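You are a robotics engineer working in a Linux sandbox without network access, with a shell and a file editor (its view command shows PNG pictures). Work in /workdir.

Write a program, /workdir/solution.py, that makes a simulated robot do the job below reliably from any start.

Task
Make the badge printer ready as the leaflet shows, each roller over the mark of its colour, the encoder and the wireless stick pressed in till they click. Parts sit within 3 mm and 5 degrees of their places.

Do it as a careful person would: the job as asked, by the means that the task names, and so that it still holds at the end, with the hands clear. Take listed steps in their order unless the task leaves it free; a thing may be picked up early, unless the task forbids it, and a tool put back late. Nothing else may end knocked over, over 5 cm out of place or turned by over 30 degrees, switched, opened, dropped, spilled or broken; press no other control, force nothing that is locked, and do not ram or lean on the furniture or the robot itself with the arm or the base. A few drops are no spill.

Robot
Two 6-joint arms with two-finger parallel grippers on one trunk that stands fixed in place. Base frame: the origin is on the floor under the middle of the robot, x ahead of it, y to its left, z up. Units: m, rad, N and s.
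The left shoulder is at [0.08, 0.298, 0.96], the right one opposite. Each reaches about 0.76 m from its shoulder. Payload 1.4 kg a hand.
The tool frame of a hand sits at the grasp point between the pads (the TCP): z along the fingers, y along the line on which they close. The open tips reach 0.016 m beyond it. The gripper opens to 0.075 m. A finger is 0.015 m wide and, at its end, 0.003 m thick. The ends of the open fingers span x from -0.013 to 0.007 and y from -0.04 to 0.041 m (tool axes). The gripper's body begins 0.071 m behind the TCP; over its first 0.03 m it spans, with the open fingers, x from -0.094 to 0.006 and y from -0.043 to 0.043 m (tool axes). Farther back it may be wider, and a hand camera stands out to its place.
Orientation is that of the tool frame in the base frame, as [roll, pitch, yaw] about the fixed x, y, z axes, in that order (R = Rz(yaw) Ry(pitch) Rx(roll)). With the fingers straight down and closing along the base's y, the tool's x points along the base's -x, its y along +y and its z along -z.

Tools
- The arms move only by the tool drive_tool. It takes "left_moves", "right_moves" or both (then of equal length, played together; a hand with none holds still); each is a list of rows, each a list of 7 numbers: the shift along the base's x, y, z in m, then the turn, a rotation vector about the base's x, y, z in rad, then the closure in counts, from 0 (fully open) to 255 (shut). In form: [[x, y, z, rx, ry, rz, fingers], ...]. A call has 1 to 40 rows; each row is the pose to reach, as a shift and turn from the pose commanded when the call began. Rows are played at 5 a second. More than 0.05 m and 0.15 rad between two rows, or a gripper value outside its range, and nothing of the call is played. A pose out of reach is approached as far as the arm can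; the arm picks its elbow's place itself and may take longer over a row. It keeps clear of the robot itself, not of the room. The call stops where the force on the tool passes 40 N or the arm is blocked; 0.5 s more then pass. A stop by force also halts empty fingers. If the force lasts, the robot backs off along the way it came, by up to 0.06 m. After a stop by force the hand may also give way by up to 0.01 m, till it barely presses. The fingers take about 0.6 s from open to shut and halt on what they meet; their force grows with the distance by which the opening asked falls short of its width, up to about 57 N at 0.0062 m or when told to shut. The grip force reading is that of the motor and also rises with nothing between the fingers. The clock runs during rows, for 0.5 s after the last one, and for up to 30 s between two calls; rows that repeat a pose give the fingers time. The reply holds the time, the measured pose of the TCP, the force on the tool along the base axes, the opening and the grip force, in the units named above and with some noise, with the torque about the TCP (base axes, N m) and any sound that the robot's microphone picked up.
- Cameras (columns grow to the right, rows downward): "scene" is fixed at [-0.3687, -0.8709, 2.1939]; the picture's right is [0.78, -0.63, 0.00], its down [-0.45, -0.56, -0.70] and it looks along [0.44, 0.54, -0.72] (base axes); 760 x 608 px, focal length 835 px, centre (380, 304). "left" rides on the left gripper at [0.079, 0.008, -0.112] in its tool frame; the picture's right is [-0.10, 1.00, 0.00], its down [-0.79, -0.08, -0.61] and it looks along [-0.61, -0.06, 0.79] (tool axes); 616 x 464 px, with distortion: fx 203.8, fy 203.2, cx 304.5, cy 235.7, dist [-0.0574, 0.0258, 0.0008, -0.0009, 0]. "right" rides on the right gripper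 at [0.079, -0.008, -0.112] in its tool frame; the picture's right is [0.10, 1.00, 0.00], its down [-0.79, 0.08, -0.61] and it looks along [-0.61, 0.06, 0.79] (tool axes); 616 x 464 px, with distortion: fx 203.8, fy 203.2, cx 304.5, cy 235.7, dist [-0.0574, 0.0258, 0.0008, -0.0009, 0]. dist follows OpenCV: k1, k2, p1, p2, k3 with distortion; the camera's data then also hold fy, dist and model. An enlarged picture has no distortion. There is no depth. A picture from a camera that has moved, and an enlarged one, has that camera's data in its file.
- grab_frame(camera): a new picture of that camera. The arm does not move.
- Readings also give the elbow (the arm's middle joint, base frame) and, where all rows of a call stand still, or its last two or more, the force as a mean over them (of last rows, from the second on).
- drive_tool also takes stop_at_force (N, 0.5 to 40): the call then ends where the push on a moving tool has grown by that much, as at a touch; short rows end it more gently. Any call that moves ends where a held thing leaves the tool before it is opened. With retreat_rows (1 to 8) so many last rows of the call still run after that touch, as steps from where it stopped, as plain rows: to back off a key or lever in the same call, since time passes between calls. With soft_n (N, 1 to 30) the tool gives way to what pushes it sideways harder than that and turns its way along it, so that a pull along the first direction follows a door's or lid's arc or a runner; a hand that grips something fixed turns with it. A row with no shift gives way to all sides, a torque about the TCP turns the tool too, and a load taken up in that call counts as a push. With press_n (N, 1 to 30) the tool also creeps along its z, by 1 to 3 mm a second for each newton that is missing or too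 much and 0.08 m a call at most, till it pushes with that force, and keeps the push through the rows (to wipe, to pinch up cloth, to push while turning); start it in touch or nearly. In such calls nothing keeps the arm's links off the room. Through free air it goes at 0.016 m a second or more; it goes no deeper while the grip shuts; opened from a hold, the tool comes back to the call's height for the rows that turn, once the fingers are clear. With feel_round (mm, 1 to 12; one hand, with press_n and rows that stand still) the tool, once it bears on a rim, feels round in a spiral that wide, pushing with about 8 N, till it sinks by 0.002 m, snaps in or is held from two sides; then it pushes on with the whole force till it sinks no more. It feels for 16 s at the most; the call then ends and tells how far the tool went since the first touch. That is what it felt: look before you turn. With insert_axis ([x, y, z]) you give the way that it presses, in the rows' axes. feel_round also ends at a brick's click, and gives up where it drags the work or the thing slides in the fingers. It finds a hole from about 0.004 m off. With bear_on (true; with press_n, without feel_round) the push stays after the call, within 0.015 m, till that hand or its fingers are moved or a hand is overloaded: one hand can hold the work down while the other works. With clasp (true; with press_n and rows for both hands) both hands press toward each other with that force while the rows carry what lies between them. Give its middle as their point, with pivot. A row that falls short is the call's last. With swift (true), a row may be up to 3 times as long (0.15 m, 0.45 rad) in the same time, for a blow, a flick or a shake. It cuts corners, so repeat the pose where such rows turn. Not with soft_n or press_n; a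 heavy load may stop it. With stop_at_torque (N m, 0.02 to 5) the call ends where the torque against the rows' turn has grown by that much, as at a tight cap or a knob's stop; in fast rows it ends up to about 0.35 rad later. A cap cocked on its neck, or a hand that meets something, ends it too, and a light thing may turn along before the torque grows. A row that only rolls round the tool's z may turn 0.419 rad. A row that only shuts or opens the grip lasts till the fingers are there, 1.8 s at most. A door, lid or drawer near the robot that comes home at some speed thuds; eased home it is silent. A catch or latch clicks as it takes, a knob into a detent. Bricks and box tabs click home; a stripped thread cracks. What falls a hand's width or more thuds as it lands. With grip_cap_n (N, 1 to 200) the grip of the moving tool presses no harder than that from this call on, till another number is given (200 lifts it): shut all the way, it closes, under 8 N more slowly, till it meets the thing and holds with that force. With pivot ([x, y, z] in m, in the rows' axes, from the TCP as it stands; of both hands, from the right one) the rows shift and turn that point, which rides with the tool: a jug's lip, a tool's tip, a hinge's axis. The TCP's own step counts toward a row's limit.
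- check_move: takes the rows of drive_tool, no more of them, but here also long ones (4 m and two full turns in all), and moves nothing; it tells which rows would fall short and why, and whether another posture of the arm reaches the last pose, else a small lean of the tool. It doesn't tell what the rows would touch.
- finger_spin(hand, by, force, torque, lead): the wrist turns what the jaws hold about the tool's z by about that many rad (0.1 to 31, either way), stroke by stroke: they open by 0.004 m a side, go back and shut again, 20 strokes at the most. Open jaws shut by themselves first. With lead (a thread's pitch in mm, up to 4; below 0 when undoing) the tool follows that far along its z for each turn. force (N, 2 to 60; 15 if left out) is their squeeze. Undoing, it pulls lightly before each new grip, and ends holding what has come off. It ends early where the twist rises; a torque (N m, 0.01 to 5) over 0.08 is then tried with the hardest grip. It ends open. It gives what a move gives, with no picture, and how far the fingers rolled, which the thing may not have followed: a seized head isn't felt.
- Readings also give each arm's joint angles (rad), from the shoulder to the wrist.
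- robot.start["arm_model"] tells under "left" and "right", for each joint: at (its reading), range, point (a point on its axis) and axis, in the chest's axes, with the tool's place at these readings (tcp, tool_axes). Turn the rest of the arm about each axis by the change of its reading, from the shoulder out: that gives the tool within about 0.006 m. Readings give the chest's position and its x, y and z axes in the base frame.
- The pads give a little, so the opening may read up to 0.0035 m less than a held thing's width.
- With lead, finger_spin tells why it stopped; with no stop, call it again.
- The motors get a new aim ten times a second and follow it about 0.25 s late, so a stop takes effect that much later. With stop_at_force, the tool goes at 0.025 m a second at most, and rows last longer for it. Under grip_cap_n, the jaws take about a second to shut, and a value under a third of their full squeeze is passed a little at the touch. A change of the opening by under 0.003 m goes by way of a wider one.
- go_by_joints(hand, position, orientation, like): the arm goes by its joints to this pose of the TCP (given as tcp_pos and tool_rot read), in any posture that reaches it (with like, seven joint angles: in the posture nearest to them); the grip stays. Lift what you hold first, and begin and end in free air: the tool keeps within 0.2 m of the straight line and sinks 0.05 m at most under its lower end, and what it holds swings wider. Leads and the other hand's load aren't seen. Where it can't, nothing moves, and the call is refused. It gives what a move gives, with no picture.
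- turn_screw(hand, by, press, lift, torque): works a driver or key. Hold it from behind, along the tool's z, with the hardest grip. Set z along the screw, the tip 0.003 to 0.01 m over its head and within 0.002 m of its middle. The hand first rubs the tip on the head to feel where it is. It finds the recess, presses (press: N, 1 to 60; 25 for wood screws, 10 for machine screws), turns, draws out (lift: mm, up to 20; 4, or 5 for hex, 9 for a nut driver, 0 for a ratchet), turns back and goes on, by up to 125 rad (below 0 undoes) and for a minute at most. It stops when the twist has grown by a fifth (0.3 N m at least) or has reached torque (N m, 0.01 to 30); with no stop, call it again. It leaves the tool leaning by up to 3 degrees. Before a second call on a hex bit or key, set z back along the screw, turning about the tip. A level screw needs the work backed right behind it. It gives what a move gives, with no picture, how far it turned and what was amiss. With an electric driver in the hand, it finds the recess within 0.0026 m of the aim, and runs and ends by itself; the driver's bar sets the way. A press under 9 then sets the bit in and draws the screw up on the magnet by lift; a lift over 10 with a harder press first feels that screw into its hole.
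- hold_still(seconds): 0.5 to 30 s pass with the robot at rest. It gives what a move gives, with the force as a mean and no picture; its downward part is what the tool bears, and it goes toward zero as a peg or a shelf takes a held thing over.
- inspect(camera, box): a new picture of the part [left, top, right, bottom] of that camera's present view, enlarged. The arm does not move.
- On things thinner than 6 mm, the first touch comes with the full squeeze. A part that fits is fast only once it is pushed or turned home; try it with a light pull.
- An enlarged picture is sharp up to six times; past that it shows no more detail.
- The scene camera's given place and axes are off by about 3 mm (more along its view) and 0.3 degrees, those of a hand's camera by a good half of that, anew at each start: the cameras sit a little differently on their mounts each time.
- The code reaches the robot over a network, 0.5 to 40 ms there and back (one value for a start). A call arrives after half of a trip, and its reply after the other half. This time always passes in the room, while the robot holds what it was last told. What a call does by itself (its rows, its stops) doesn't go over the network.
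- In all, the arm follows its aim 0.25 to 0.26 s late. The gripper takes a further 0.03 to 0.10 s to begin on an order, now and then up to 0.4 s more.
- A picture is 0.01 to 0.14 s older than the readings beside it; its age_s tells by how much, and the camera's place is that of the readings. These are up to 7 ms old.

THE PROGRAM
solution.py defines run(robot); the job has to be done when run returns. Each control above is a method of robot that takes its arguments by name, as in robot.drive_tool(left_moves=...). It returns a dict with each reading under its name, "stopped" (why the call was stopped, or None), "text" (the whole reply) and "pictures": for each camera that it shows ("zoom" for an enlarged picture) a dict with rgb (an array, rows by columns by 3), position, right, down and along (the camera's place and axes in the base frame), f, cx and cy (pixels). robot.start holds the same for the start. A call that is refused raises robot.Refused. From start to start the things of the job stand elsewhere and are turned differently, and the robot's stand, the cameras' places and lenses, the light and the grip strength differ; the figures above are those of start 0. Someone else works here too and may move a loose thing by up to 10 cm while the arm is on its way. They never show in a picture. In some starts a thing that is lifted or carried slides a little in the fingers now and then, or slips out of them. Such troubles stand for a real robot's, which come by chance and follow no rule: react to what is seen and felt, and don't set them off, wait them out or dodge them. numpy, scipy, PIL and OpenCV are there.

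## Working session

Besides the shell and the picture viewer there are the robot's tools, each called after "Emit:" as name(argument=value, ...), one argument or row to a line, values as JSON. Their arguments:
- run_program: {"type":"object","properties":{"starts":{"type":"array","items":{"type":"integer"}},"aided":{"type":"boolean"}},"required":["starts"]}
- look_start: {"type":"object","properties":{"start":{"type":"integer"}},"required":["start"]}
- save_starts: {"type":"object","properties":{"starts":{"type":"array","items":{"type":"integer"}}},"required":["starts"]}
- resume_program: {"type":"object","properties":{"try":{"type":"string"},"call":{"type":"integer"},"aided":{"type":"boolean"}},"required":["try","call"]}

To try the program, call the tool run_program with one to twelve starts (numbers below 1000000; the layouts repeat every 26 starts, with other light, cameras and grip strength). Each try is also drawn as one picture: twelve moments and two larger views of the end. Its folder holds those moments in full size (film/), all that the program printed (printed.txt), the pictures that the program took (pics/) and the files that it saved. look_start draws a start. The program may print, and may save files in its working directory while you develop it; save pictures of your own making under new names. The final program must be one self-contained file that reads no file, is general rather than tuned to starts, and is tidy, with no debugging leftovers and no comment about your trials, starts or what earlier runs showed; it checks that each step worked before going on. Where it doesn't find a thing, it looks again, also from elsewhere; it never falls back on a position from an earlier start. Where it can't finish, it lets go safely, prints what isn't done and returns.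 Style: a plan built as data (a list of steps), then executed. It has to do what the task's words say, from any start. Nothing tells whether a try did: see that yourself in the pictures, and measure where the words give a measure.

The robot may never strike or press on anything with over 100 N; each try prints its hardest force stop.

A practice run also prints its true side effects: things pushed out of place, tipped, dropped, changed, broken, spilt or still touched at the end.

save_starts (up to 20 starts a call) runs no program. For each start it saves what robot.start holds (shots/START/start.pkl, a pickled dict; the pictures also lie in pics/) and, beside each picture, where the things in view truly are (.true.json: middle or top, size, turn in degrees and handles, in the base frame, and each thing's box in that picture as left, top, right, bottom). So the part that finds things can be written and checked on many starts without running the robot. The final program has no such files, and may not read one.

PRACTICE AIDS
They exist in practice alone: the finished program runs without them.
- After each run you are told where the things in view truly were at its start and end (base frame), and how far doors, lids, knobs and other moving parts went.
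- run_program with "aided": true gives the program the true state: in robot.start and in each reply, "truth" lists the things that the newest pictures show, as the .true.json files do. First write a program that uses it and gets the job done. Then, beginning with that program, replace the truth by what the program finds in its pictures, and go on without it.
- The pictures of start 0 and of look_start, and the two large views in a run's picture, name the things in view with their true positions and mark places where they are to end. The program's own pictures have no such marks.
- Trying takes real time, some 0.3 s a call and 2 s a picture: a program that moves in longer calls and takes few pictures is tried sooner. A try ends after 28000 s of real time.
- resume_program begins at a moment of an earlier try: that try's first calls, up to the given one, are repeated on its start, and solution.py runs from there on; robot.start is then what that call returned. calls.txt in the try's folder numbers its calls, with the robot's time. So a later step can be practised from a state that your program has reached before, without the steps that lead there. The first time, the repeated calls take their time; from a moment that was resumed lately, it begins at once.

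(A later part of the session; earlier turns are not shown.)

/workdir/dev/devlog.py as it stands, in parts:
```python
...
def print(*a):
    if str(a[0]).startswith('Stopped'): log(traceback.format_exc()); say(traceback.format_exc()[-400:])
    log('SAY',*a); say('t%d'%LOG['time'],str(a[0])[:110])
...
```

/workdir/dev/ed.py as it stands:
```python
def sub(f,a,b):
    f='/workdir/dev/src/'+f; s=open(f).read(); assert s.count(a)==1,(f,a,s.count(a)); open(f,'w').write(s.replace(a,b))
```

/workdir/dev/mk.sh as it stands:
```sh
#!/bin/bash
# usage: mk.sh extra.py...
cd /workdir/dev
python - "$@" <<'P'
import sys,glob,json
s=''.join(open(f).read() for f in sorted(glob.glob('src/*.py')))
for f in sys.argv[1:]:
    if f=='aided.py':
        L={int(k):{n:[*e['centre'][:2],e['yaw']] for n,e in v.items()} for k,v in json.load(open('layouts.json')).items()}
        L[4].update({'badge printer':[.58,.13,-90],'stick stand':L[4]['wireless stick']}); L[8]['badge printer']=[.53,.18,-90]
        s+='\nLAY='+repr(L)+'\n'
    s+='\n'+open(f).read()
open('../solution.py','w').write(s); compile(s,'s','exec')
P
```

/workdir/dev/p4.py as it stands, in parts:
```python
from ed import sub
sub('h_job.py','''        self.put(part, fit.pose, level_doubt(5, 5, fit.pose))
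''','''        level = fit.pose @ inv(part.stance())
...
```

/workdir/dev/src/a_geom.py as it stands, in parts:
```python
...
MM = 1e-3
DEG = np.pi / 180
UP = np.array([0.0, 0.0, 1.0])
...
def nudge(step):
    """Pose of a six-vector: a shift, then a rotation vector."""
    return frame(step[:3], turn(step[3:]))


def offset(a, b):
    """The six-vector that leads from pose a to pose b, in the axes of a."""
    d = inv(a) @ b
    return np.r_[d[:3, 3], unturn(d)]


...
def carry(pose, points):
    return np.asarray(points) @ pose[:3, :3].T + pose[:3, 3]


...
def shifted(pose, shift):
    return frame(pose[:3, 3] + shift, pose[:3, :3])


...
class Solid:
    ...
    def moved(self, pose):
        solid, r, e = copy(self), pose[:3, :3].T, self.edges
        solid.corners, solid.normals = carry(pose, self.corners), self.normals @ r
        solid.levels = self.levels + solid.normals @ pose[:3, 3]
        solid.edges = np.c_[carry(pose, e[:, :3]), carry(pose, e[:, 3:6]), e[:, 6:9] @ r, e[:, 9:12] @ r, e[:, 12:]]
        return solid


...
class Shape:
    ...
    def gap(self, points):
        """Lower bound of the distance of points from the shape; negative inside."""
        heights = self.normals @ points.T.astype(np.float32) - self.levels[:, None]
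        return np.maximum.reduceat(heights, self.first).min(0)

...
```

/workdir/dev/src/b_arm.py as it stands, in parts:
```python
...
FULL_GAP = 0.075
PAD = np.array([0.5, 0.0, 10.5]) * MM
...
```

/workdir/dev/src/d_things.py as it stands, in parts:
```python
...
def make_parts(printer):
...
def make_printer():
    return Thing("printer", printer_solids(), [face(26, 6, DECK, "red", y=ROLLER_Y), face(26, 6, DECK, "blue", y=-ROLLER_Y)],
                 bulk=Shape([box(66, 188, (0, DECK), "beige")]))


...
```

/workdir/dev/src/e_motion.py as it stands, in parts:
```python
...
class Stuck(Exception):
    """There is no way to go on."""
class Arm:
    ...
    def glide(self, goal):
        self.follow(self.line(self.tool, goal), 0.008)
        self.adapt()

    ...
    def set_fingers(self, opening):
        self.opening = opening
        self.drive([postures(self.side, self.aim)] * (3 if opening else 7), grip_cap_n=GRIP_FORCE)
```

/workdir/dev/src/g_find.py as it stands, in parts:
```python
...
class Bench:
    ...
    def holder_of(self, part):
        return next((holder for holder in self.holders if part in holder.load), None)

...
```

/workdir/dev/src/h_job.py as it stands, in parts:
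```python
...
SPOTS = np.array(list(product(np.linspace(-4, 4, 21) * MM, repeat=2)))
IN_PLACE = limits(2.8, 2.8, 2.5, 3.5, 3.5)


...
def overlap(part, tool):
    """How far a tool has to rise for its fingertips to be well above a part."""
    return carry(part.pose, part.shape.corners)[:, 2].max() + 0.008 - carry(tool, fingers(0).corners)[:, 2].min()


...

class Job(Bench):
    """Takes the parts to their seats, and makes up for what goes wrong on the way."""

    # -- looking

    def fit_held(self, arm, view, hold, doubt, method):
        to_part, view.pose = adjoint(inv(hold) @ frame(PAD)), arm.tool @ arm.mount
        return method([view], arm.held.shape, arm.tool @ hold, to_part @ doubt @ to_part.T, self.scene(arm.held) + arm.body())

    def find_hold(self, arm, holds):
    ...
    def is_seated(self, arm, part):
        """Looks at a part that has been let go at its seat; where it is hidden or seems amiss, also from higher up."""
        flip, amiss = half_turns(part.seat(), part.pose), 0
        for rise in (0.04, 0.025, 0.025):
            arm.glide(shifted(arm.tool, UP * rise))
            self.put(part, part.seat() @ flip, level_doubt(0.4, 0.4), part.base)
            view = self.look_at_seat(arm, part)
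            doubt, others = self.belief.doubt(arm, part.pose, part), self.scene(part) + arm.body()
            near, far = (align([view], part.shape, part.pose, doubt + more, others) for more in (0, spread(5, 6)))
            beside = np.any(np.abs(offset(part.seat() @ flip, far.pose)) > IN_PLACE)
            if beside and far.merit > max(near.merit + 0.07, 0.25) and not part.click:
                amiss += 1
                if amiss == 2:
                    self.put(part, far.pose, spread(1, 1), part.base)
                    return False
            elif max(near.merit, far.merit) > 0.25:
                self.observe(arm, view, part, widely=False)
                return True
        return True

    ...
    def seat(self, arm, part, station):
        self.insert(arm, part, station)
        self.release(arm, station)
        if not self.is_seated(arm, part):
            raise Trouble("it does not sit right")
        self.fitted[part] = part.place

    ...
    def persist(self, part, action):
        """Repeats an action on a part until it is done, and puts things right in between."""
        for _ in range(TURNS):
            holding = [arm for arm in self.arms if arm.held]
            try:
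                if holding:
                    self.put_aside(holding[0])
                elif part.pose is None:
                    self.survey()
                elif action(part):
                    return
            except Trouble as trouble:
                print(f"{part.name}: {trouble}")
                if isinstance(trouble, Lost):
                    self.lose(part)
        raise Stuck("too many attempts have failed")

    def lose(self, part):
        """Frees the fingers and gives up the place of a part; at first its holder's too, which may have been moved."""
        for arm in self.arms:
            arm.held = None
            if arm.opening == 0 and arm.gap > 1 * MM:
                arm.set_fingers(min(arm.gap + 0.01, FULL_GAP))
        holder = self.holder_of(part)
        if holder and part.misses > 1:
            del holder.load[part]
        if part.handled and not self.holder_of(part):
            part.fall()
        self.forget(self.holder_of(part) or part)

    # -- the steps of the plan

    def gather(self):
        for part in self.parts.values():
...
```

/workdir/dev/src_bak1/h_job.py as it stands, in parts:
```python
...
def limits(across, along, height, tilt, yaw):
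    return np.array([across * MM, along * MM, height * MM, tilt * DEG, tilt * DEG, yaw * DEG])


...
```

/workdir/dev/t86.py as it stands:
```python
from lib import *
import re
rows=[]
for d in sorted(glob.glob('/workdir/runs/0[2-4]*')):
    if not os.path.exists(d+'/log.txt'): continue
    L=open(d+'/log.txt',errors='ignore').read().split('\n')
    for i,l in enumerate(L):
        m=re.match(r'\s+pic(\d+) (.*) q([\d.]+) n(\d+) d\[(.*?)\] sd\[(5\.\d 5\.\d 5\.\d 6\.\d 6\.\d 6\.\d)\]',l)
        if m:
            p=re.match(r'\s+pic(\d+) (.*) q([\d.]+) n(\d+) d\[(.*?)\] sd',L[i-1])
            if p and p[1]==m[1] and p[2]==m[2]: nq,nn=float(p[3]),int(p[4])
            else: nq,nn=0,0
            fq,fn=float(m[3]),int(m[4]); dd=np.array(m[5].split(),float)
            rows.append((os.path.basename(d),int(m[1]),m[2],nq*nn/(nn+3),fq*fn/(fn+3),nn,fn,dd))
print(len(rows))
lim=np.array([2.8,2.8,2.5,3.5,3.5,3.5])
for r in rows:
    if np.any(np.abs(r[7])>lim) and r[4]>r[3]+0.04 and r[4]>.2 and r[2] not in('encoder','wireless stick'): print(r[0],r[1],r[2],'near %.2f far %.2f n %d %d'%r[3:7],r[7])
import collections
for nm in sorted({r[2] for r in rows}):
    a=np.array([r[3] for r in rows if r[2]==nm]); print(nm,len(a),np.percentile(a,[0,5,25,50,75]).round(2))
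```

```bash
cd /workdir/runs/044_start75; sed -n 401,520p log.txt | grep -av "sd\[[0-9.]* [0-9.]* [0-9.]* [0-9.]* [0-9.]* [0-9.]*\]XX" | cut -c1-175
```

```text
PLAN card stack left cost5.3 w20 gap 38 tilt50u q[-69  52  84  43 -51  89] -> tilt90d q[-53  78  53 -43 -14  90] to [588.3 -193.7 830.7]  c215 56.8s
  r p28 dq[-77.4 -38.0 25.5 5.3 50.5 82.6] miss[0.1 -0.2 -0.2 0.3 0.2 -0.2] mm[-0.2 0.1 1.6] gap62.7 t508 c217 
  l p28 dq[-118.5 38.4 -18.0 -10.0 -50.8 89.3] miss[-0.1 0.1 -0.7 0.7 0.6 -0.5] mm[-0.8 -1.8 0.4] gap37.6 t520 c219 
    pic81 card stack q0.66 n34 d[-3.7 -4.3 3.1 0.2 0.2 -0.6] sd[2.1 1.5 2.2 0.3 0.7 0.4]
  l p8 dq[-0.2 5.5 0.6 -5.4 0.1 -0.2] miss[0.1 -0.0 0.7 -0.4 0.0 0.0] mm[-0.4 3.1 -2.3] gap37.6 t522 c221 
    pic82 card stack q0.67 n40 d[-0.0 -1.3 -0.2 0.2 0.0 -0.1] sd[1.0 0.9 0.7 0.3 0.3 0.2]
  l p5 dq[-0.2 0.0 0.0 -0.7 -0.4 0.3] miss[0.0 0.0 -0.1 0.0 0.3 -0.0] mm[0.1 -0.2 -0.6] gap37.6 t524 c223 
  l p8 dq[-0.0 9.8 -0.7 -8.3 0.2 -0.5] miss[0.1 0.2 -0.6 0.0 -0.2 -0.2] mm[1.7 -2.0 0.8] gap37.6 t528 c224 
  l p5 dq[0.0 0.0 0.0 0.9 0.2 -0.3] miss[-0.0 -0.0 0.1 -0.2 -0.2 0.2] mm[0.1 -0.2 0.4] gap37.6 t529 c225 
  fingers 0.0 -> 19.8
  l p8 dq[0.1 -5.3 0.5 4.8 -0.0 0.1] miss[-0.1 0.5 0.0 0.6 -0.0 -0.0] mm[-1.5 2.4 -3.3] gap19.8 t535 c227 
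    pic83 card stack q0.81 n49 d[-0.8 -0.8 -0.2 -0.1 0.6 -0.2] sd[1.5 1.7 0.9 1.2 1.2 2.0]
    pic83 card stack q0.81 n49 d[-0.8 -0.8 -0.2 -0.1 0.5 -0.2] sd[4.1 4.7 0.9 1.2 1.2 7.0]
    pic83 card stack q0.81 n49 d[-0.8 -0.8 -0.2 -0.1 0.6 -0.2] sd[7.1 8.2 2.3 5.0 5.0 12.0]
RELEASE cost4.0 gap28 drop0.03 at[588.1 -193.2 0.7] wanted [588.3 -193.7 0.6]
  l p28 dq[16.2 22.3 -25.5 -90.4 36.9 2.6] miss[-0.1 -0.5 1.4 -0.0 -0.6 0.2] mm[-2.0 3.5 -4.5] gap19.8 t544 c230 REL[2.2 -2.9 69.6 0.7 -1.4 -179.5]
    pic84 ? q0.60 n94 d[-0.7 -0.1 2.2 -0.3 0.1 0.1] sd[1.7 1.9 1.5 0.3 0.3 0.3]
    pic84 hopper q0.67 n34 d[-0.0 0.0 0.2 0.0 -0.0 -0.0] sd[0.4 0.5 0.4 0.2 0.2 0.2]
  l p8 dq[0.1 3.0 -2.4 -1.7 0.4 -0.5] miss[-0.0 -0.3 0.7 0.5 0.3 -0.1] mm[-1.3 0.4 -3.4] gap19.8 t547 c232 REL[1.5 -0.4 51.4 -0.9 0.9 179.7]
    pic85 ? q0.54 n67 d[-0.0 0.1 1.1 0.0 -0.1 0.1] sd[0.8 1.1 0.8 0.2 0.2 0.2]
    pic85 ? q0.60 n76 d[0.3 3.1 1.0 -0.4 -0.2 -0.1] sd[4.1 3.9 3.8 0.6 0.6 0.6]
    pic85 hopper q0.68 n16 d[-0.2 -0.1 0.0 0.0 -0.0 0.0] sd[0.3 0.5 0.3 0.2 0.2 0.2]
  l p5 dq[0.0 0.0 -0.9 0.5 -0.4 0.0] miss[0.0 -0.0 0.3 -0.4 -0.0 0.0] mm[-0.2 1.1 -0.6] gap19.8 t549 c234 REL[-0.2 -0.3 54.8 0.5 -0.3 -180.0]
  l p5 dq[0.0 0.0 -0.3 0.3 0.0 -1.0] miss[0.0 -0.0 0.2 -0.2 -0.1 -0.1] mm[-0.2 0.8 -0.5] gap19.8 t550 c235 REL[-0.5 -0.3 54.7 1.4 1.0 -179.8]
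  l p5 dq[0.0 0.0 0.0 0.2 0.3 0.6] miss[-0.0 0.1 -0.1 0.1 0.0 -0.1] mm[-0.1 -0.5 -0.4] gap19.8 t552 c236 REL[-0.0 1.1 53.9 -1.2 -0.0 179.8]
    pic86 ? q0.54 n68 d[0.2 0.5 0.6 -0.0 -0.0 0.1] sd[1.0 1.4 0.9 0.2 0.2 0.2]
    pic86 ? q0.59 n77 d[0.4 3.2 0.6 -0.4 -0.1 -0.1] sd[4.1 4.0 3.9 0.6 0.6 0.6]
    pic86 hopper q0.68 n15 d[-0.1 -0.0 0.0 0.0 0.0 -0.0] sd[0.3 0.4 0.3 0.2 0.1 0.2]
  l p5 dq[0.0 0.0 0.0 0.0 -0.3 0.5] miss[0.1 -0.1 0.0 0.0 -0.3 -0.2] mm[1.0 1.4 0.4] gap19.8 t554 c238 REL[-1.1 -1.0 54.2 0.8 -0.3 -179.6]
  l p5 dq[0.0 0.0 0.0 -0.2 0.5 0.0] miss[0.1 0.0 0.0 0.1 -0.0 0.0] mm[0.6 0.8 -0.7] gap19.8 t555 c239 REL[-1.0 -0.1 54.4 -0.7 0.2 180.0]
  l p5 dq[0.0 0.0 0.0 -0.3 0.3 0.0] miss[-0.1 -0.0 -0.0 -0.1 -0.1 0.0] mm[-0.7 -0.7 1.1] gap19.8 t557 c240 REL[0.1 1.6 56.9 -0.2 -0.3 179.7]
    pic87 ? q0.55 n72 d[0.2 0.1 0.3 -0.1 -0.1 0.1] sd[1.0 1.4 0.9 0.2 0.2 0.2]
    pic87 ? q0.59 n82 d[0.3 3.2 0.6 -0.4 -0.1 -0.2] sd[4.1 4.0 3.9 0.6 0.6 0.6]
    pic87 hopper q0.68 n15 d[-0.1 -0.0 0.0 0.0 -0.0 -0.0] sd[0.3 0.4 0.3 0.2 0.1 0.2]
  l p5 dq[0.0 0.0 0.0 0.5 -0.3 0.0] miss[0.1 0.0 -0.1 -0.1 0.1 0.0] mm[0.9 0.6 0.5] gap19.8 t559 c242 REL[-1.1 -0.0 54.9 0.7 -0.3 -180.0]
  l p5 dq[0.0 0.0 0.0 -0.3 0.3 -0.2] miss[-0.0 -0.0 0.1 0.3 0.1 -0.2] mm[-0.3 -0.3 -1.2] gap19.8 t560 c243 REL[-0.3 1.2 54.5 -1.1 -0.3 179.7]
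  l p5 dq[0.0 0.0 0.0 0.0 0.0 1.0] miss[0.0 -0.0 -0.1 0.1 -0.0 -0.2] mm[0.4 0.0 0.3] gap19.8 t562 c244 REL[-0.8 1.1 55.8 -0.3 0.6 179.7]
    pic88 ? q0.54 n70 d[1.0 0.3 0.2 -0.1 -0.2 0.0] sd[1.0 1.4 0.9 0.2 0.2 0.2]
    pic88 ? q0.57 n75 d[0.9 3.4 0.7 -0.3 0.0 -0.2] sd[4.1 4.0 3.9 0.6 0.6 0.6]
    pic88 hopper q0.73 n17 d[0.0 0.0 -0.0 0.0 -0.0 -0.0] sd[0.3 0.4 0.3 0.2 0.1 0.2]
  l p5 dq[0.0 0.0 0.0 0.0 -0.3 -0.4] miss[0.0 0.0 -0.1 0.0 -0.0 0.0] mm[0.2 -0.0 0.2] gap19.8 t564 c246 REL[-0.5 0.7 55.2 0.9 -0.3 -180.0]
    pic89 ? q0.55 n71 d[0.1 -0.0 -0.1 -0.1 -0.1 0.1] sd[0.8 1.1 0.7 0.2 0.1 0.2]
    pic89 hopper q0.65 n15 d[-0.1 -0.1 -0.0 0.0 -0.0 -0.0] sd[0.3 0.4 0.3 0.2 0.1 0.2]
  l p4 dq[0.0 0.8 0.0 0.0 0.0 0.0] miss[-0.0 -0.3 0.1 -0.3 0.1 0.0] mm[0.0 -0.6 4.5] gap19.8 t566 c248 REL[0.4 0.2 49.7 -1.2 0.7 179.9]
  l p4 dq[0.0 1.6 -1.0 -0.6 0.0 0.0] miss[-0.0 -0.5 -0.0 -0.4 -0.0 0.1] mm[0.6 -1.0 8.3] gap19.8 t569 c249 REL[-0.7 1.1 49.4 -0.2 -0.4 179.9]
  l p8 push5 dq[-0.0 0.3 -0.2 -0.1 -0.0 0.0] miss[-0.1 0.5 -0.6 -0.8 -0.0 0.5] mm[-0.1 -1.0 1.8] gap19.8 t572 c250 REL[-0.7 2.1 49.6 1.2 -0.8 179.8]
  l p4 dq[0.1 1.2 -0.0 -1.1 0.1 -0.0] miss[-0.1 -0.6 0.1 -0.7 -0.1 0.1] mm[-0.5 -1.3 8.6] gap19.8 t574 c251 REL[0.4 1.4 49.6 2.3 -2.1 179.8]
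    pic90 ? q0.50 n59 d[-1.0 -0.6 0.7 0.1 0.1 -0.0] sd[1.1 1.4 1.0 0.2 0.2 0.2]
    pic90 ? q0.55 n71 d[-0.9 2.7 0.5 -0.1 0.2 -0.3] sd[4.1 4.0 3.9 0.6 0.6 0.6]
    pic90 hopper q0.75 n15 d[-0.1 -0.0 -0.1 -0.0 0.0 0.0] sd[0.3 0.5 0.3 0.2 0.2 0.2]
  l p8 dq[0.0 -1.7 1.1 0.6 0.0 -0.0] miss[-0.0 -0.0 -0.2 -0.4 -0.0 0.0] mm[-0.1 -0.8 3.4] gap19.8 t576 c253 REL[-0.4 1.5 62.7 3.1 -3.0 179.8]
  l p8 dq[0.1 -1.0 0.9 2.9 -0.1 -0.4] miss[-0.1 -0.1 0.2 -0.2 0.1 0.2] mm[-0.9 -0.9 1.5] gap19.8 t578 c254 REL[0.5 1.0 56.7 0.4 -0.0 179.8]
    pic91 ? q0.53 n67 d[0.2 -1.0 0.2 -0.2 -0.2 -0.1] sd[1.0 1.3 0.9 0.2 0.2 0.2]
    pic91 ? q0.59 n75 d[-0.0 1.8 0.5 -0.5 0.0 -0.4] sd[4.1 4.0 3.9 0.6 0.6 0.6]
    pic91 hopper q0.73 n13 d[0.1 0.0 -0.0 0.0 -0.0 -0.0] sd[0.3 0.4 0.3 0.2 0.1 0.2]
  l p5 dq[0.0 0.0 -0.4 0.9 0.0 0.4] miss[0.0 0.0 0.3 -0.1 0.1 -0.2] mm[-0.3 0.9 -2.3] gap19.8 t580 c256 REL[-0.3 0.2 53.2 -0.5 1.5 179.9]
  l p5 dq[0.0 0.0 -0.3 0.0 0.0 0.0] miss[-0.1 -0.1 -0.4 0.0 -0.1 0.1] mm[0.3 -1.1 3.7] gap19.8 t582 c257 REL[-1.1 2.0 59.3 0.4 0.7 179.9]
  l p5 dq[0.0 0.7 0.0 -1.0 0.0 0.5] miss[0.1 -0.0 0.0 0.4 0.1 0.0] mm[0.9 0.7 -1.0] gap19.8 t583 c258 REL[-1.3 0.3 54.0 0.8 1.5 180.0]
    pic92 ? q0.55 n69 d[0.5 0.6 0.0 -0.1 -0.1 0.1] sd[1.0 1.4 0.9 0.2 0.2 0.2]
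    pic92 ? q0.57 n74 d[0.3 3.9 0.5 -0.2 0.2 -0.1] sd[4.1 4.0 3.9 0.6 0.6 0.6]
    pic92 hopper q0.65 n17 d[-0.0 -0.0 0.1 0.0 -0.0 -0.0] sd[0.3 0.4 0.3 0.2 0.1 0.2]
  l p5 dq[0.0 0.0 0.0 -0.4 0.0 0.0] miss[0.0 0.0 -0.0 0.3 0.0 0.0] mm[0.4 0.2 -1.2] gap19.8 t585 c260 REL[-1.1 0.8 54.4 0.9 1.5 179.9]
  l p5 dq[0.0 0.0 0.0 -0.5 0.0 -0.6] miss[0.1 -0.0 -0.0 0.4 0.0 -0.0] mm[0.6 0.4 -1.4] gap19.8 t587 c261 REL[-1.6 0.6 54.4 0.4 0.5 180.0]
  l p5 dq[0.0 0.0 0.0 -0.7 0.0 -0.9] miss[-0.1 0.0 -0.1 -0.2 -0.1 0.1] mm[-0.2 -0.5 1.2] gap19.8 t588 c262 REL[-1.3 1.4 57.7 0.4 -1.7 179.9]
    pic93 ? q0.53 n68 d[0.5 -0.4 0.2 -0.1 -0.1 0.0] sd[1.0 1.4 0.9 0.2 0.2 0.2]
    pic93 ? q0.59 n80 d[0.3 3.0 0.4 -0.3 0.2 -0.2] sd[4.1 4.0 3.9 0.6 0.6 0.6]
    pic93 hopper q0.68 n16 d[-0.1 -0.1 0.0 0.0 -0.0 -0.0] sd[0.3 0.4 0.3 0.2 0.1 0.2]
  l p4 dq[0.0 1.0 0.0 0.0 0.0 0.0] miss[-0.0 -0.2 0.1 -0.6 -0.0 0.3] mm[-0.1 -0.2 4.5] gap19.8 t591 c264 REL[0.1 -0.1 49.8 0.3 -0.9 179.9]
  l p4 dq[0.0 1.7 -1.2 -0.5 0.0 -0.0] miss[0.0 -0.5 0.1 -0.8 0.0 -0.0] mm[0.4 -0.5 8.4] gap19.8 t594 c265 REL[-0.9 0.6 49.6 1.4 -2.4 179.9]
  l p8 push5 dq[-0.0 0.4 -0.2 -0.1 -0.0 0.0] miss[0.0 0.3 -0.4 -0.4 0.0 0.9] mm[0.7 0.0 1.6] gap19.8 t597 c266 REL[-1.7 0.5 49.6 2.8 -1.9 180.0]
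  l p4 dq[-0.1 1.4 -0.5 -0.8 -0.1 0.0] miss[0.0 -0.3 -0.3 -0.6 0.1 0.0] mm[1.0 -1.1 8.6] gap19.8 t599 c267 REL[-1.5 1.3 49.7 4.0 -3.4 179.8]
    pic94 ? q0.47 n49 d[-0.0 0.1 0.7 0.1 0.0 -0.0] sd[1.1 1.4 1.0 0.2 0.2 0.2]
    pic94 ? q0.59 n69 d[-0.2 4.1 0.8 -0.1 0.3 -0.3] sd[4.1 4.0 3.9 0.6 0.6 0.6]
    pic94 hopper q0.72 n14 d[0.0 0.0 -0.1 -0.0 -0.0 0.0] sd[0.3 0.5 0.4 0.2 0.2 0.2]
  l p8 dq[0.0 -1.8 1.3 0.6 0.0 -0.0] miss[-0.0 -0.2 -0.1 -0.3 -0.1 0.0] mm[0.2 -0.3 3.8] gap19.8 t601 c269 REL[-2.0 5.6 63.1 -5.0 4.0 -179.6]
  l p8 dq[0.3 -3.1 3.9 3.4 0.6 -1.0] miss[-0.2 0.4 -0.8 -0.0 -0.3 0.1] mm[-0.1 -2.0 1.6] gap19.8 t604 c270 REL[-0.3 1.7 56.9 -0.5 0.5 -179.9]
    pic95 ? q0.58 n74 d[0.8 0.9 0.3 -0.2 -0.1 0.2] sd[1.1 1.4 0.9 0.2 0.2 0.2]
    pic95 hopper q0.72 n14 d[0.1 0.0 -0.0 -0.0 0.0 0.0] sd[0.3 0.4 0.3 0.2 0.2 0.2]
  l p5 dq[0.0 0.0 0.0 0.6 -0.7 0.0] miss[-0.0 0.1 -0.1 -0.3 0.1 -0.0] mm[-0.2 -0.6 1.1] gap19.8 t606 c272 REL[-0.1 1.3 55.0 0.0 0.1 -179.5]
  l p5 dq[0.0 0.0 0.0 0.4 0.0 1.2] miss[0.1 -0.0 0.0 -0.3 0.0 -0.0] mm[0.5 0.4 1.3] gap19.8 t607 c273 REL[-0.7 0.5 55.9 -1.0 -1.5 -179.4]
  l p5 dq[0.0 0.0 0.0 0.0 0.0 -1.2] miss[-0.0 -0.1 0.0 0.0 -0.0 0.2] mm[-0.1 -0.1 0.5] gap19.8 t609 c274 REL[-0.5 0.7 55.4 -0.1 -0.4 -179.4]
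    pic96 ? q0.62 n79 d[0.2 0.1 0.0 -0.1 -0.0 0.0] sd[1.1 1.5 0.9 0.2 0.2 0.2]
    pic96 hopper q0.82 n14 d[0.0 0.0 -0.0 -0.0 0.0 0.0] sd[0.3 0.4 0.3 0.2 0.1 0.2]
  l p5 dq[0.0 0.0 0.0 0.3 0.0 0.4] miss[0.0 0.0 -0.1 -0.3 -0.1 0.2] mm[0.3 0.3 1.2] gap19.8 t611 c276 REL[-0.7 0.4 55.8 -0.7 -1.1 -179.4]
  l p5 dq[0.0 0.0 0.0 0.0 0.0 -1.1] miss[-0.0 -0.1 0.0 0.0 0.0 0.2] mm[-0.4 -0.4 0.5] gap19.8 t612 c277 REL[-0.1 1.0 55.4 0.1 -0.1 -179.4]
  l p5 dq[0.0 0.0 0.0 0.4 0.0 0.7] miss[0.1 0.1 -0.0 -0.4 0.1 0.0] mm[0.3 0.2 1.1] gap19.8 t614 c278 REL[-0.6 0.6 55.5 -0.6 -1.1 -179.5]
    pic97 ? q0.60 n76 d[0.3 0.3 0.1 -0.0 -0.0 0.0] sd[1.0 1.4 0.9 0.2 0.2 0.2]
    pic97 hopper q0.81 n14 d[0.1 0.0 -0.0 -0.0 0.0 0.0] sd[0.3 0.4 0.3 0.2 0.1 0.2]
  l p5 dq[0.0 0.0 0.0 0.2 0.0 0.0] miss[0.1 -0.0 -0.0 -0.2 0.1 -0.0] mm[0.5 0.4 0.7] gap19.8 t616 c280 REL[-0.8 0.5 55.4 -0.5 -1.1 -179.5]
  l p5 dq[0.0 0.0 0.0 0.0 0.0 -0.8] miss[0.0 -0.1 0.1 0.1 -0.0 0.2] mm[0.1 0.2 0.7] gap19.8 t617 c281 REL[-0.9 0.3 55.3 0.2 -0.4 -179.4]
  l p5 dq[0.0 0.0 0.0 0.0 0.0 -0.8] miss[-0.0 0.1 -0.1 -0.3 -0.1 0.2] mm[-0.0 -0.1 0.5] gap19.8 t619 c282 REL[-0.8 0.5 55.2 0.6 0.7 -179.4]
    pic98 ? q0.62 n79 d[0.3 0.4 -0.1 -0.1 -0.0 0.1] sd[1.0 1.4 0.9 0.2 0.1 0.2]
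    pic98 hopper q0.79 n14 d[0.0 0.0 -0.0 -0.0 0.0 0.0] sd[0.3 0.4 0.3 0.2 0.1 0.2]
  l p5 dq[0.0 0.0 0.0 0.3 0.0 0.6] miss[0.0 -0.1 0.0 -0.1 0.0 -0.2] mm[0.1 0.0 1.1] gap19.8 t620 c284 REL[-0.6 0.8 55.8 0.3 -0.0 -179.5]
  l p5 dq[0.0 0.0 0.0 0.2 0.0 0.0] miss[0.0 0.0 0.0 -0.2 0.0 0.1] mm[0.1 0.1 0.7] gap19.8 t622 c285 REL[-0.7 0.7 55.6 0.2 -0.2 -179.5]
  l p5 dq[0.0 0.0 0.0 0.0 0.0 -0.4] miss[-0.0 0.0 -0.0 -0.0 -0.1 -0.1] mm[-0.1 -0.1 0.2] gap19.8 t624 c286 REL[-0.5 0.9 55.3 0.7 0.5 -179.5]
    pic99 ? q0.65 n82 d[-0.3 -0.0 -0.0 -0.1 0.0 0.0] sd[1.0 1.4 0.9 0.2 0.1 0.2]
    pic99 hopper q0.78 n13 d[0.0 0.0 -0.0 -0.0 0.0 0.0] sd[0.3 0.4 0.3 0.2 0.1 0.2]
  l p4 dq[0.0 0.8 0.0 0.0 0.0 0.0] miss[-0.0 -0.5 -0.0 -0.8 0.1 0.0] mm[0.3 -1.2 9.8] gap19.8 t626 c288 REL[-0.2 1.0 55.3 0.2 1.1 -179.6]
  l p4 dq[0.1 1.4 -0.6 -0.8 0.1 -0.0] miss[-0.1 -0.5 -0.0 -0.7 -0.1 0.0] mm[-0.2 -1.4 9.5] gap19.8 t628 c289 REL[-0.3 1.4 56.3 -1.1 2.7 -179.6]
  l p8 push5 dq[-0.0 0.3 -0.2 -0.1 -0.0 0.0] miss[-0.1 0.1 -0.2 -0.8 0.0 0.0] mm[-0.7 -0.9 2.5] gap19.8 t632 c290 REL[0.4 2.4 57.1 -1.8 3.7 -179.7]
  l p4 dq[0.2 1.3 -0.3 -1.0 0.2 -0.0] miss[0.0 0.1 -0.8 0.4 -0.0 0.0] mm[1.3 -1.5 2.9] gap19.8 t634 c291 REL[-1.7 1.5 51.1 -2.1 4.0 -179.7]
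  l p4 dq[-0.0 1.2 -0.2 -1.1 -0.0 0.0] miss[-0.0 -0.5 -0.1 -0.5 -0.1 -0.0] mm[0.3 -1.2 8.9] gap19.8 t636 c292 REL[-0.7 1.2 51.5 -3.2 5.5 -179.6]
  l p8 push5 dq[-0.0 0.4 -0.3 -0.1 -0.0 0.0] miss[-0.0 0.5 -0.8 -0.2 0.1 0.3] mm[0.3 -1.6 1.0] gap19.8 t639 c293 REL[-1.1 2.8 50.8 -4.0 5.7 -179.7]
  l p4 dq[0.1 1.1 0.1 -1.2 0.1 -0.0] miss[-0.1 -0.5 0.0 -0.7 0.2 -0.0] mm[-0.7 -1.9 8.1] gap19.8 t642 c294 REL[0.3 2.1 50.3 5.1 -7.1 179.6]
    pic100 ? q0.55 n58 d[-0.1 0.4 -0.2 -0.0 0.1 0.0] sd[1.2 1.5 1.0 0.2 0.2 0.2]
    pic100 ? q0.57 n60 d[-0.1 -0.8 -1.1 -0.2 0.2 -0.0] sd[4.1 4.0 3.9 0.6 0.6 0.6]
    pic100 hopper q0.78 n14 d[0.0 0.0 -0.1 -0.0 0.0 -0.0] sd[0.3 0.4 0.3 0.2 0.2 0.2]
  l p8 dq[0.0 -1.5 1.1 0.4 0.0 -0.0] miss[-0.0 -0.2 0.3 -0.1 0.1 -0.0] mm[-0.8 -0.1 0.4] gap19.8 t644 c296 REL[1.2 2.4 59.5 5.2 -7.1 179.5]
  l p8 dq[0.3 -3.7 2.7 6.5 0.0 0.2] miss[-0.1 0.5 -0.8 0.3 -0.1 0.1] mm[0.2 -1.7 -0.9] gap19.8 t646 c297 REL[-0.6 0.6 54.3 0.1 0.1 180.0]
    pic101 ? q0.63 n79 d[0.3 1.1 0.7 -0.1 -0.0 0.1] sd[1.1 1.3 0.9 0.2 0.2 0.2]
    pic101 hopper q0.72 n13 d[0.0 0.0 0.1 0.0 -0.0 -0.0] sd[0.3 0.4 0.3 0.2 0.2 0.2]
  l p5 dq[0.0 0.0 0.0 -0.3 -0.6 0.0] miss[-0.0 0.1 -0.1 0.2 0.3 0.0] mm[-0.6 -1.2 -1.1] gap19.8 t648 c299 REL[-0.1 1.3 53.7 -0.3 -0.1 -179.9]
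  l p5 dq[0.0 0.0 0.0 -0.2 -0.4 0.0] miss[-0.0 -0.1 0.0 0.3 0.3 -0.0] mm[-0.6 -1.0 -0.6] gap19.8 t650 c300 REL[0.0 1.1 53.9 -0.3 -0.1 -179.8]
  l p5 dq[0.0 0.0 0.0 0.0 -0.4 0.0] miss[0.1 -0.0 0.0 0.0 0.3 0.0] mm[0.1 -0.4 0.2] gap19.8 t651 c301 REL[-0.6 0.3 54.1 -0.3 -0.1 -179.7]
    pic102 ? q0.60 n75 d[0.1 0.4 0.3 -0.1 -0.0 0.1] sd[1.0 1.3 0.9 0.2 0.2 0.2]
    pic102 hopper q0.77 n14 d[-0.0 -0.0 0.0 0.0 -0.0 0.0] sd[0.3 0.4 0.3 0.2 0.1 0.2]
  l p5 dq[0.0 0.0 0.0 -0.2 -0.3 0.0] miss[0.1 -0.1 0.1 0.2 0.2 0.0] mm[0.3 0.1 -0.5] gap19.8 t653 c303 REL[-1.0 -0.1 54.0 -0.2 -0.2 -179.7]
    pic103 ? q0.60 n74 d[0.5 0.9 0.2 -0.0 -0.0 0.1] sd[0.7 1.0 0.6 0.1 0.1 0.2]
    pic103 hopper q0.78 n13 d[0.0 0.0 -0.0 -0.0 0.0 0.0] sd[0.3 0.4 0.3 0.2 0.1 0.2]
```

```bash
cd /workdir/dev; cp -r src src_bak12; python - <<'E'
from ed import sub
sub('h_job.py','''IN_PLACE = limits(2.8, 2.8, 2.5, 3.5, 3.5)
''','''IN_PLACE = limits(3.5, 3.5, np.inf, np.inf, 3.5)
''')
sub('h_job.py','''class Job(Bench):
''','''def off_seat(part, seat, pose):
    """Whether a pose is beside a part's seat or raised off it. A fit that sinks into the seat has mistaken an edge."""
    rises = (carry(pose, part.block.corners) - carry(seat, part.block.corners))[:, 2]
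    raised = rises.max() > max(0.004, part.drops[0] / 2) and rises.min() > -0.002
    return raised or np.any(np.abs(offset(seat, pose)) > IN_PLACE)


class Job(Bench):
''')
sub('h_job.py','''            beside = np.any(np.abs(offset(part.seat() @ flip, far.pose)) > IN_PLACE)
            if beside and far.merit > max(near.merit + 0.07, 0.25) and not part.click:
''','''            if off_seat(part, part.seat() @ flip, far.pose) and far.merit > max(1.3 * near.merit, 0.3) and not part.click:
''')
sub('h_job.py','''                print(f"{part.name}: {trouble}")
                if isinstance(trouble, Lost):
                    self.lose(part)
        raise Stuck("too many attempts have failed")

    def lose(self, part):
        """Frees the fingers and gives up the place of a part; at first its holder's too, which may have been moved."""
        for arm in self.arms:
            arm.held = None
            if arm.opening == 0 and arm.gap > 1 * MM:
                arm.set_fingers(min(arm.gap + 0.01, FULL_GAP))
        holder = self.holder_of(part)
''','''                print(f"{part.name}: {trouble}")
                for arm in self.arms:
                    if isinstance(trouble, Lost) or not arm.held:
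                        with suppress(Trouble):
                            self.back_off(arm, part)
                if isinstance(trouble, Lost):
                    self.lose(part)
        raise Stuck("too many attempts have failed")

    def back_off(self, arm, part):
        """Frees an arm's fingers and, where they are down at a part, takes them straight up and clear of it."""
        arm.held = None
        if arm.opening == 0 and arm.gap > 1 * MM:
            arm.set_fingers(min(arm.gap + 0.01, FULL_GAP))
        if part.pose is not None and part.block.gap(carry(inv(part.pose) @ arm.tool, [PAD]))[0] < 0.015:
            arm.glide(shifted(arm.tool, UP * (max(overlap(part, arm.tool), 0) + 0.025)))

    def lose(self, part):
        """Gives up the place of a part; at first its holder's too, which may have been moved."""
        holder = self.holder_of(part)
''')
E
cat >> t86.py <<'E'
print('--- new rule')
pr=make_printer(); P={p.name:p for p in make_parts(pr)}
for r in rows:
    if r[2] in('encoder','wireless stick'): continue
    d=r[7]*np.r_[[MM]*3,[DEG]*3]
    if off_seat(P[r[2]],np.eye(4),nudge(d)) and r[4]>max(1.3*r[3],.3): print(r[0],r[1],r[2],'near %.2f far %.2f n %d %d'%r[3:7],r[7])
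E
python t86.py | sed -n '/new rule/,$p'; grep -n "IN_PLACE\|def limits" src/*.py
```

```text
--- new rule
043_start58 73 hopper near 0.23 far 0.64 n 29 82 [ 2.2 -2.5  6.7 -5.2 -3.7  2.7]
043_start58 74 hopper near 0.22 far 0.59 n 30 84 [ 2.4 -4.1  6.3 -5.4 -3.7  2.8]
src/g_find.py:74:def limits(across, along, height, tilt, yaw):
src/h_job.py:14:IN_PLACE = limits(3.5, 3.5, np.inf, np.inf, 3.5)
src/h_job.py:40:    return raised or np.any(np.abs(offset(seat, pose)) > IN_PLACE)
```

```bash
cd /workdir/dev; cat mkres.sh; ./mkres.sh 044_start66 177 8 13; head -c 600 /workdir/runs/044_start66/calls.txt; sed -n 176,179p /workdir/runs/044_start66/calls.txt | cut -c1-150
```

```text
#!/bin/bash
# usage: mkres.sh RUN CALL FIRST LAST [python]
cd /workdir/dev; ./mk.sh devlog.py; printf "RESUME=('%s',%s,%s,%s)\n%s\n" "$1" $2 $3 $4 "$5" >> ../solution.py
1 1.4 s go_by_joints
2 2.7 s hold_still
3 2.7 s inspect
4 2.8 s inspect
5 7.5 s drive_tool
6 8.9 s go_by_joints
7 10.2 s hold_still
8 10.3 s inspect
9 10.3 s inspect
10 14.9 s drive_tool
11 14.9 s inspect
12 15.0 s inspect
13 15.0 s inspect
14 15.1 s inspect
15 44.8 s drive_tool
16 47.5 s drive_tool
17 47.5 s inspect
18 47.6 s inspect
19 47.6 s inspect
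20 47.7 s inspect
21 63.9 s drive_tool
22 68.5 s drive_tool
23 68.5 s inspect
24 68.8 s inspect
25 73.1 s drive_tool
26 73.2 s inspect
27 75.9 s drive_tool
28 78.7 s drive_tool
29 81.6 s drive_tool
30 81.6 s inspect
31 87.1 s drive_tool
32 87.2 176 385.3 s drive_tool
177 385.3 s inspect
178 394.0 s drive_tool
179 400.9 s drive_tool
```

Emit:
resume_program(
  try="044_start66",
  call=177,
  aided=true,
)

```text
start 66: the program ran to its end; ended at 742 s after 168 calls; force stops 0; side effects: none; picture: runs/045_start66/film.png
truly, at the start (base frame, m): feed roller middle [0.356, 0.224, 0.757], turned -66.0 degrees; cleaning roller middle [0.336, 0.267, 0.757], turned -66.0 degrees; ribbon cassette middle [0.435, 0.435, 0.754], turned -166.0 degrees; printer hood middle [0.495, 0.59, 0.78], turned 51.0 degrees; card hopper middle [0.614, -0.109, 0.766], turned 98.0 degrees; blank card stack middle [0.495, -0.066, 0.75], turned 19.0 degrees; card weight middle [0.368, -0.263, 0.75], turned 12.0 degrees; hopper lid middle [0.369, -0.141, 0.751], turned 18.0 degrees; card catcher middle [0.677, -0.307, 0.754], turned 175.0 degrees; card encoder middle [0.375, 0.023, 0.75], turned -145.0 degrees; wireless stick middle [0.36, 0.117, 0.769], turned -70.0 degrees; stick stand middle [0.36, 0.117, 0.749], turned -70.0 degrees; roller rest middle [0.346, 0.245, 0.752], turned -66.0 degrees; badge printer middle [0.53, 0.18, 0.79], turned -90.0 degrees
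truly, at the end (base frame, m): feed roller middle [0.531, 0.206, 0.815], turned -90.0 degrees; cleaning roller middle [0.531, 0.154, 0.815], turned -90.0 degrees; ribbon cassette middle [0.53, 0.18, 0.843], turned -90.0 degrees; printer hood middle [0.53, 0.179, 0.842], turned -90.0 degrees; card hopper middle [0.531, 0.049, 0.828], turned 90.0 degrees; blank card stack middle [0.53, 0.049, 0.816], turned -90.0 degrees; card weight middle [0.532, 0.047, 0.836], turned 90.0 degrees; hopper lid middle [0.531, 0.048, 0.859], turned 90.0 degrees; card catcher middle [0.53, 0.31, 0.816], turned -90.0 degrees; card encoder middle [0.53, 0.18, 0.812], turned 89.0 degrees; wireless stick middle [0.481, 0.31, 0.821], turned -91.0 degrees; roller rest middle [0.347, 0.247, 0.752], turned -67.0 degrees; stick stand middle [0.36, 0.117, 0.749], turned -70.0 degrees
```

```bash
cd /workdir/dev; ./mk.sh devlog.py
```

```text
(no output)
```

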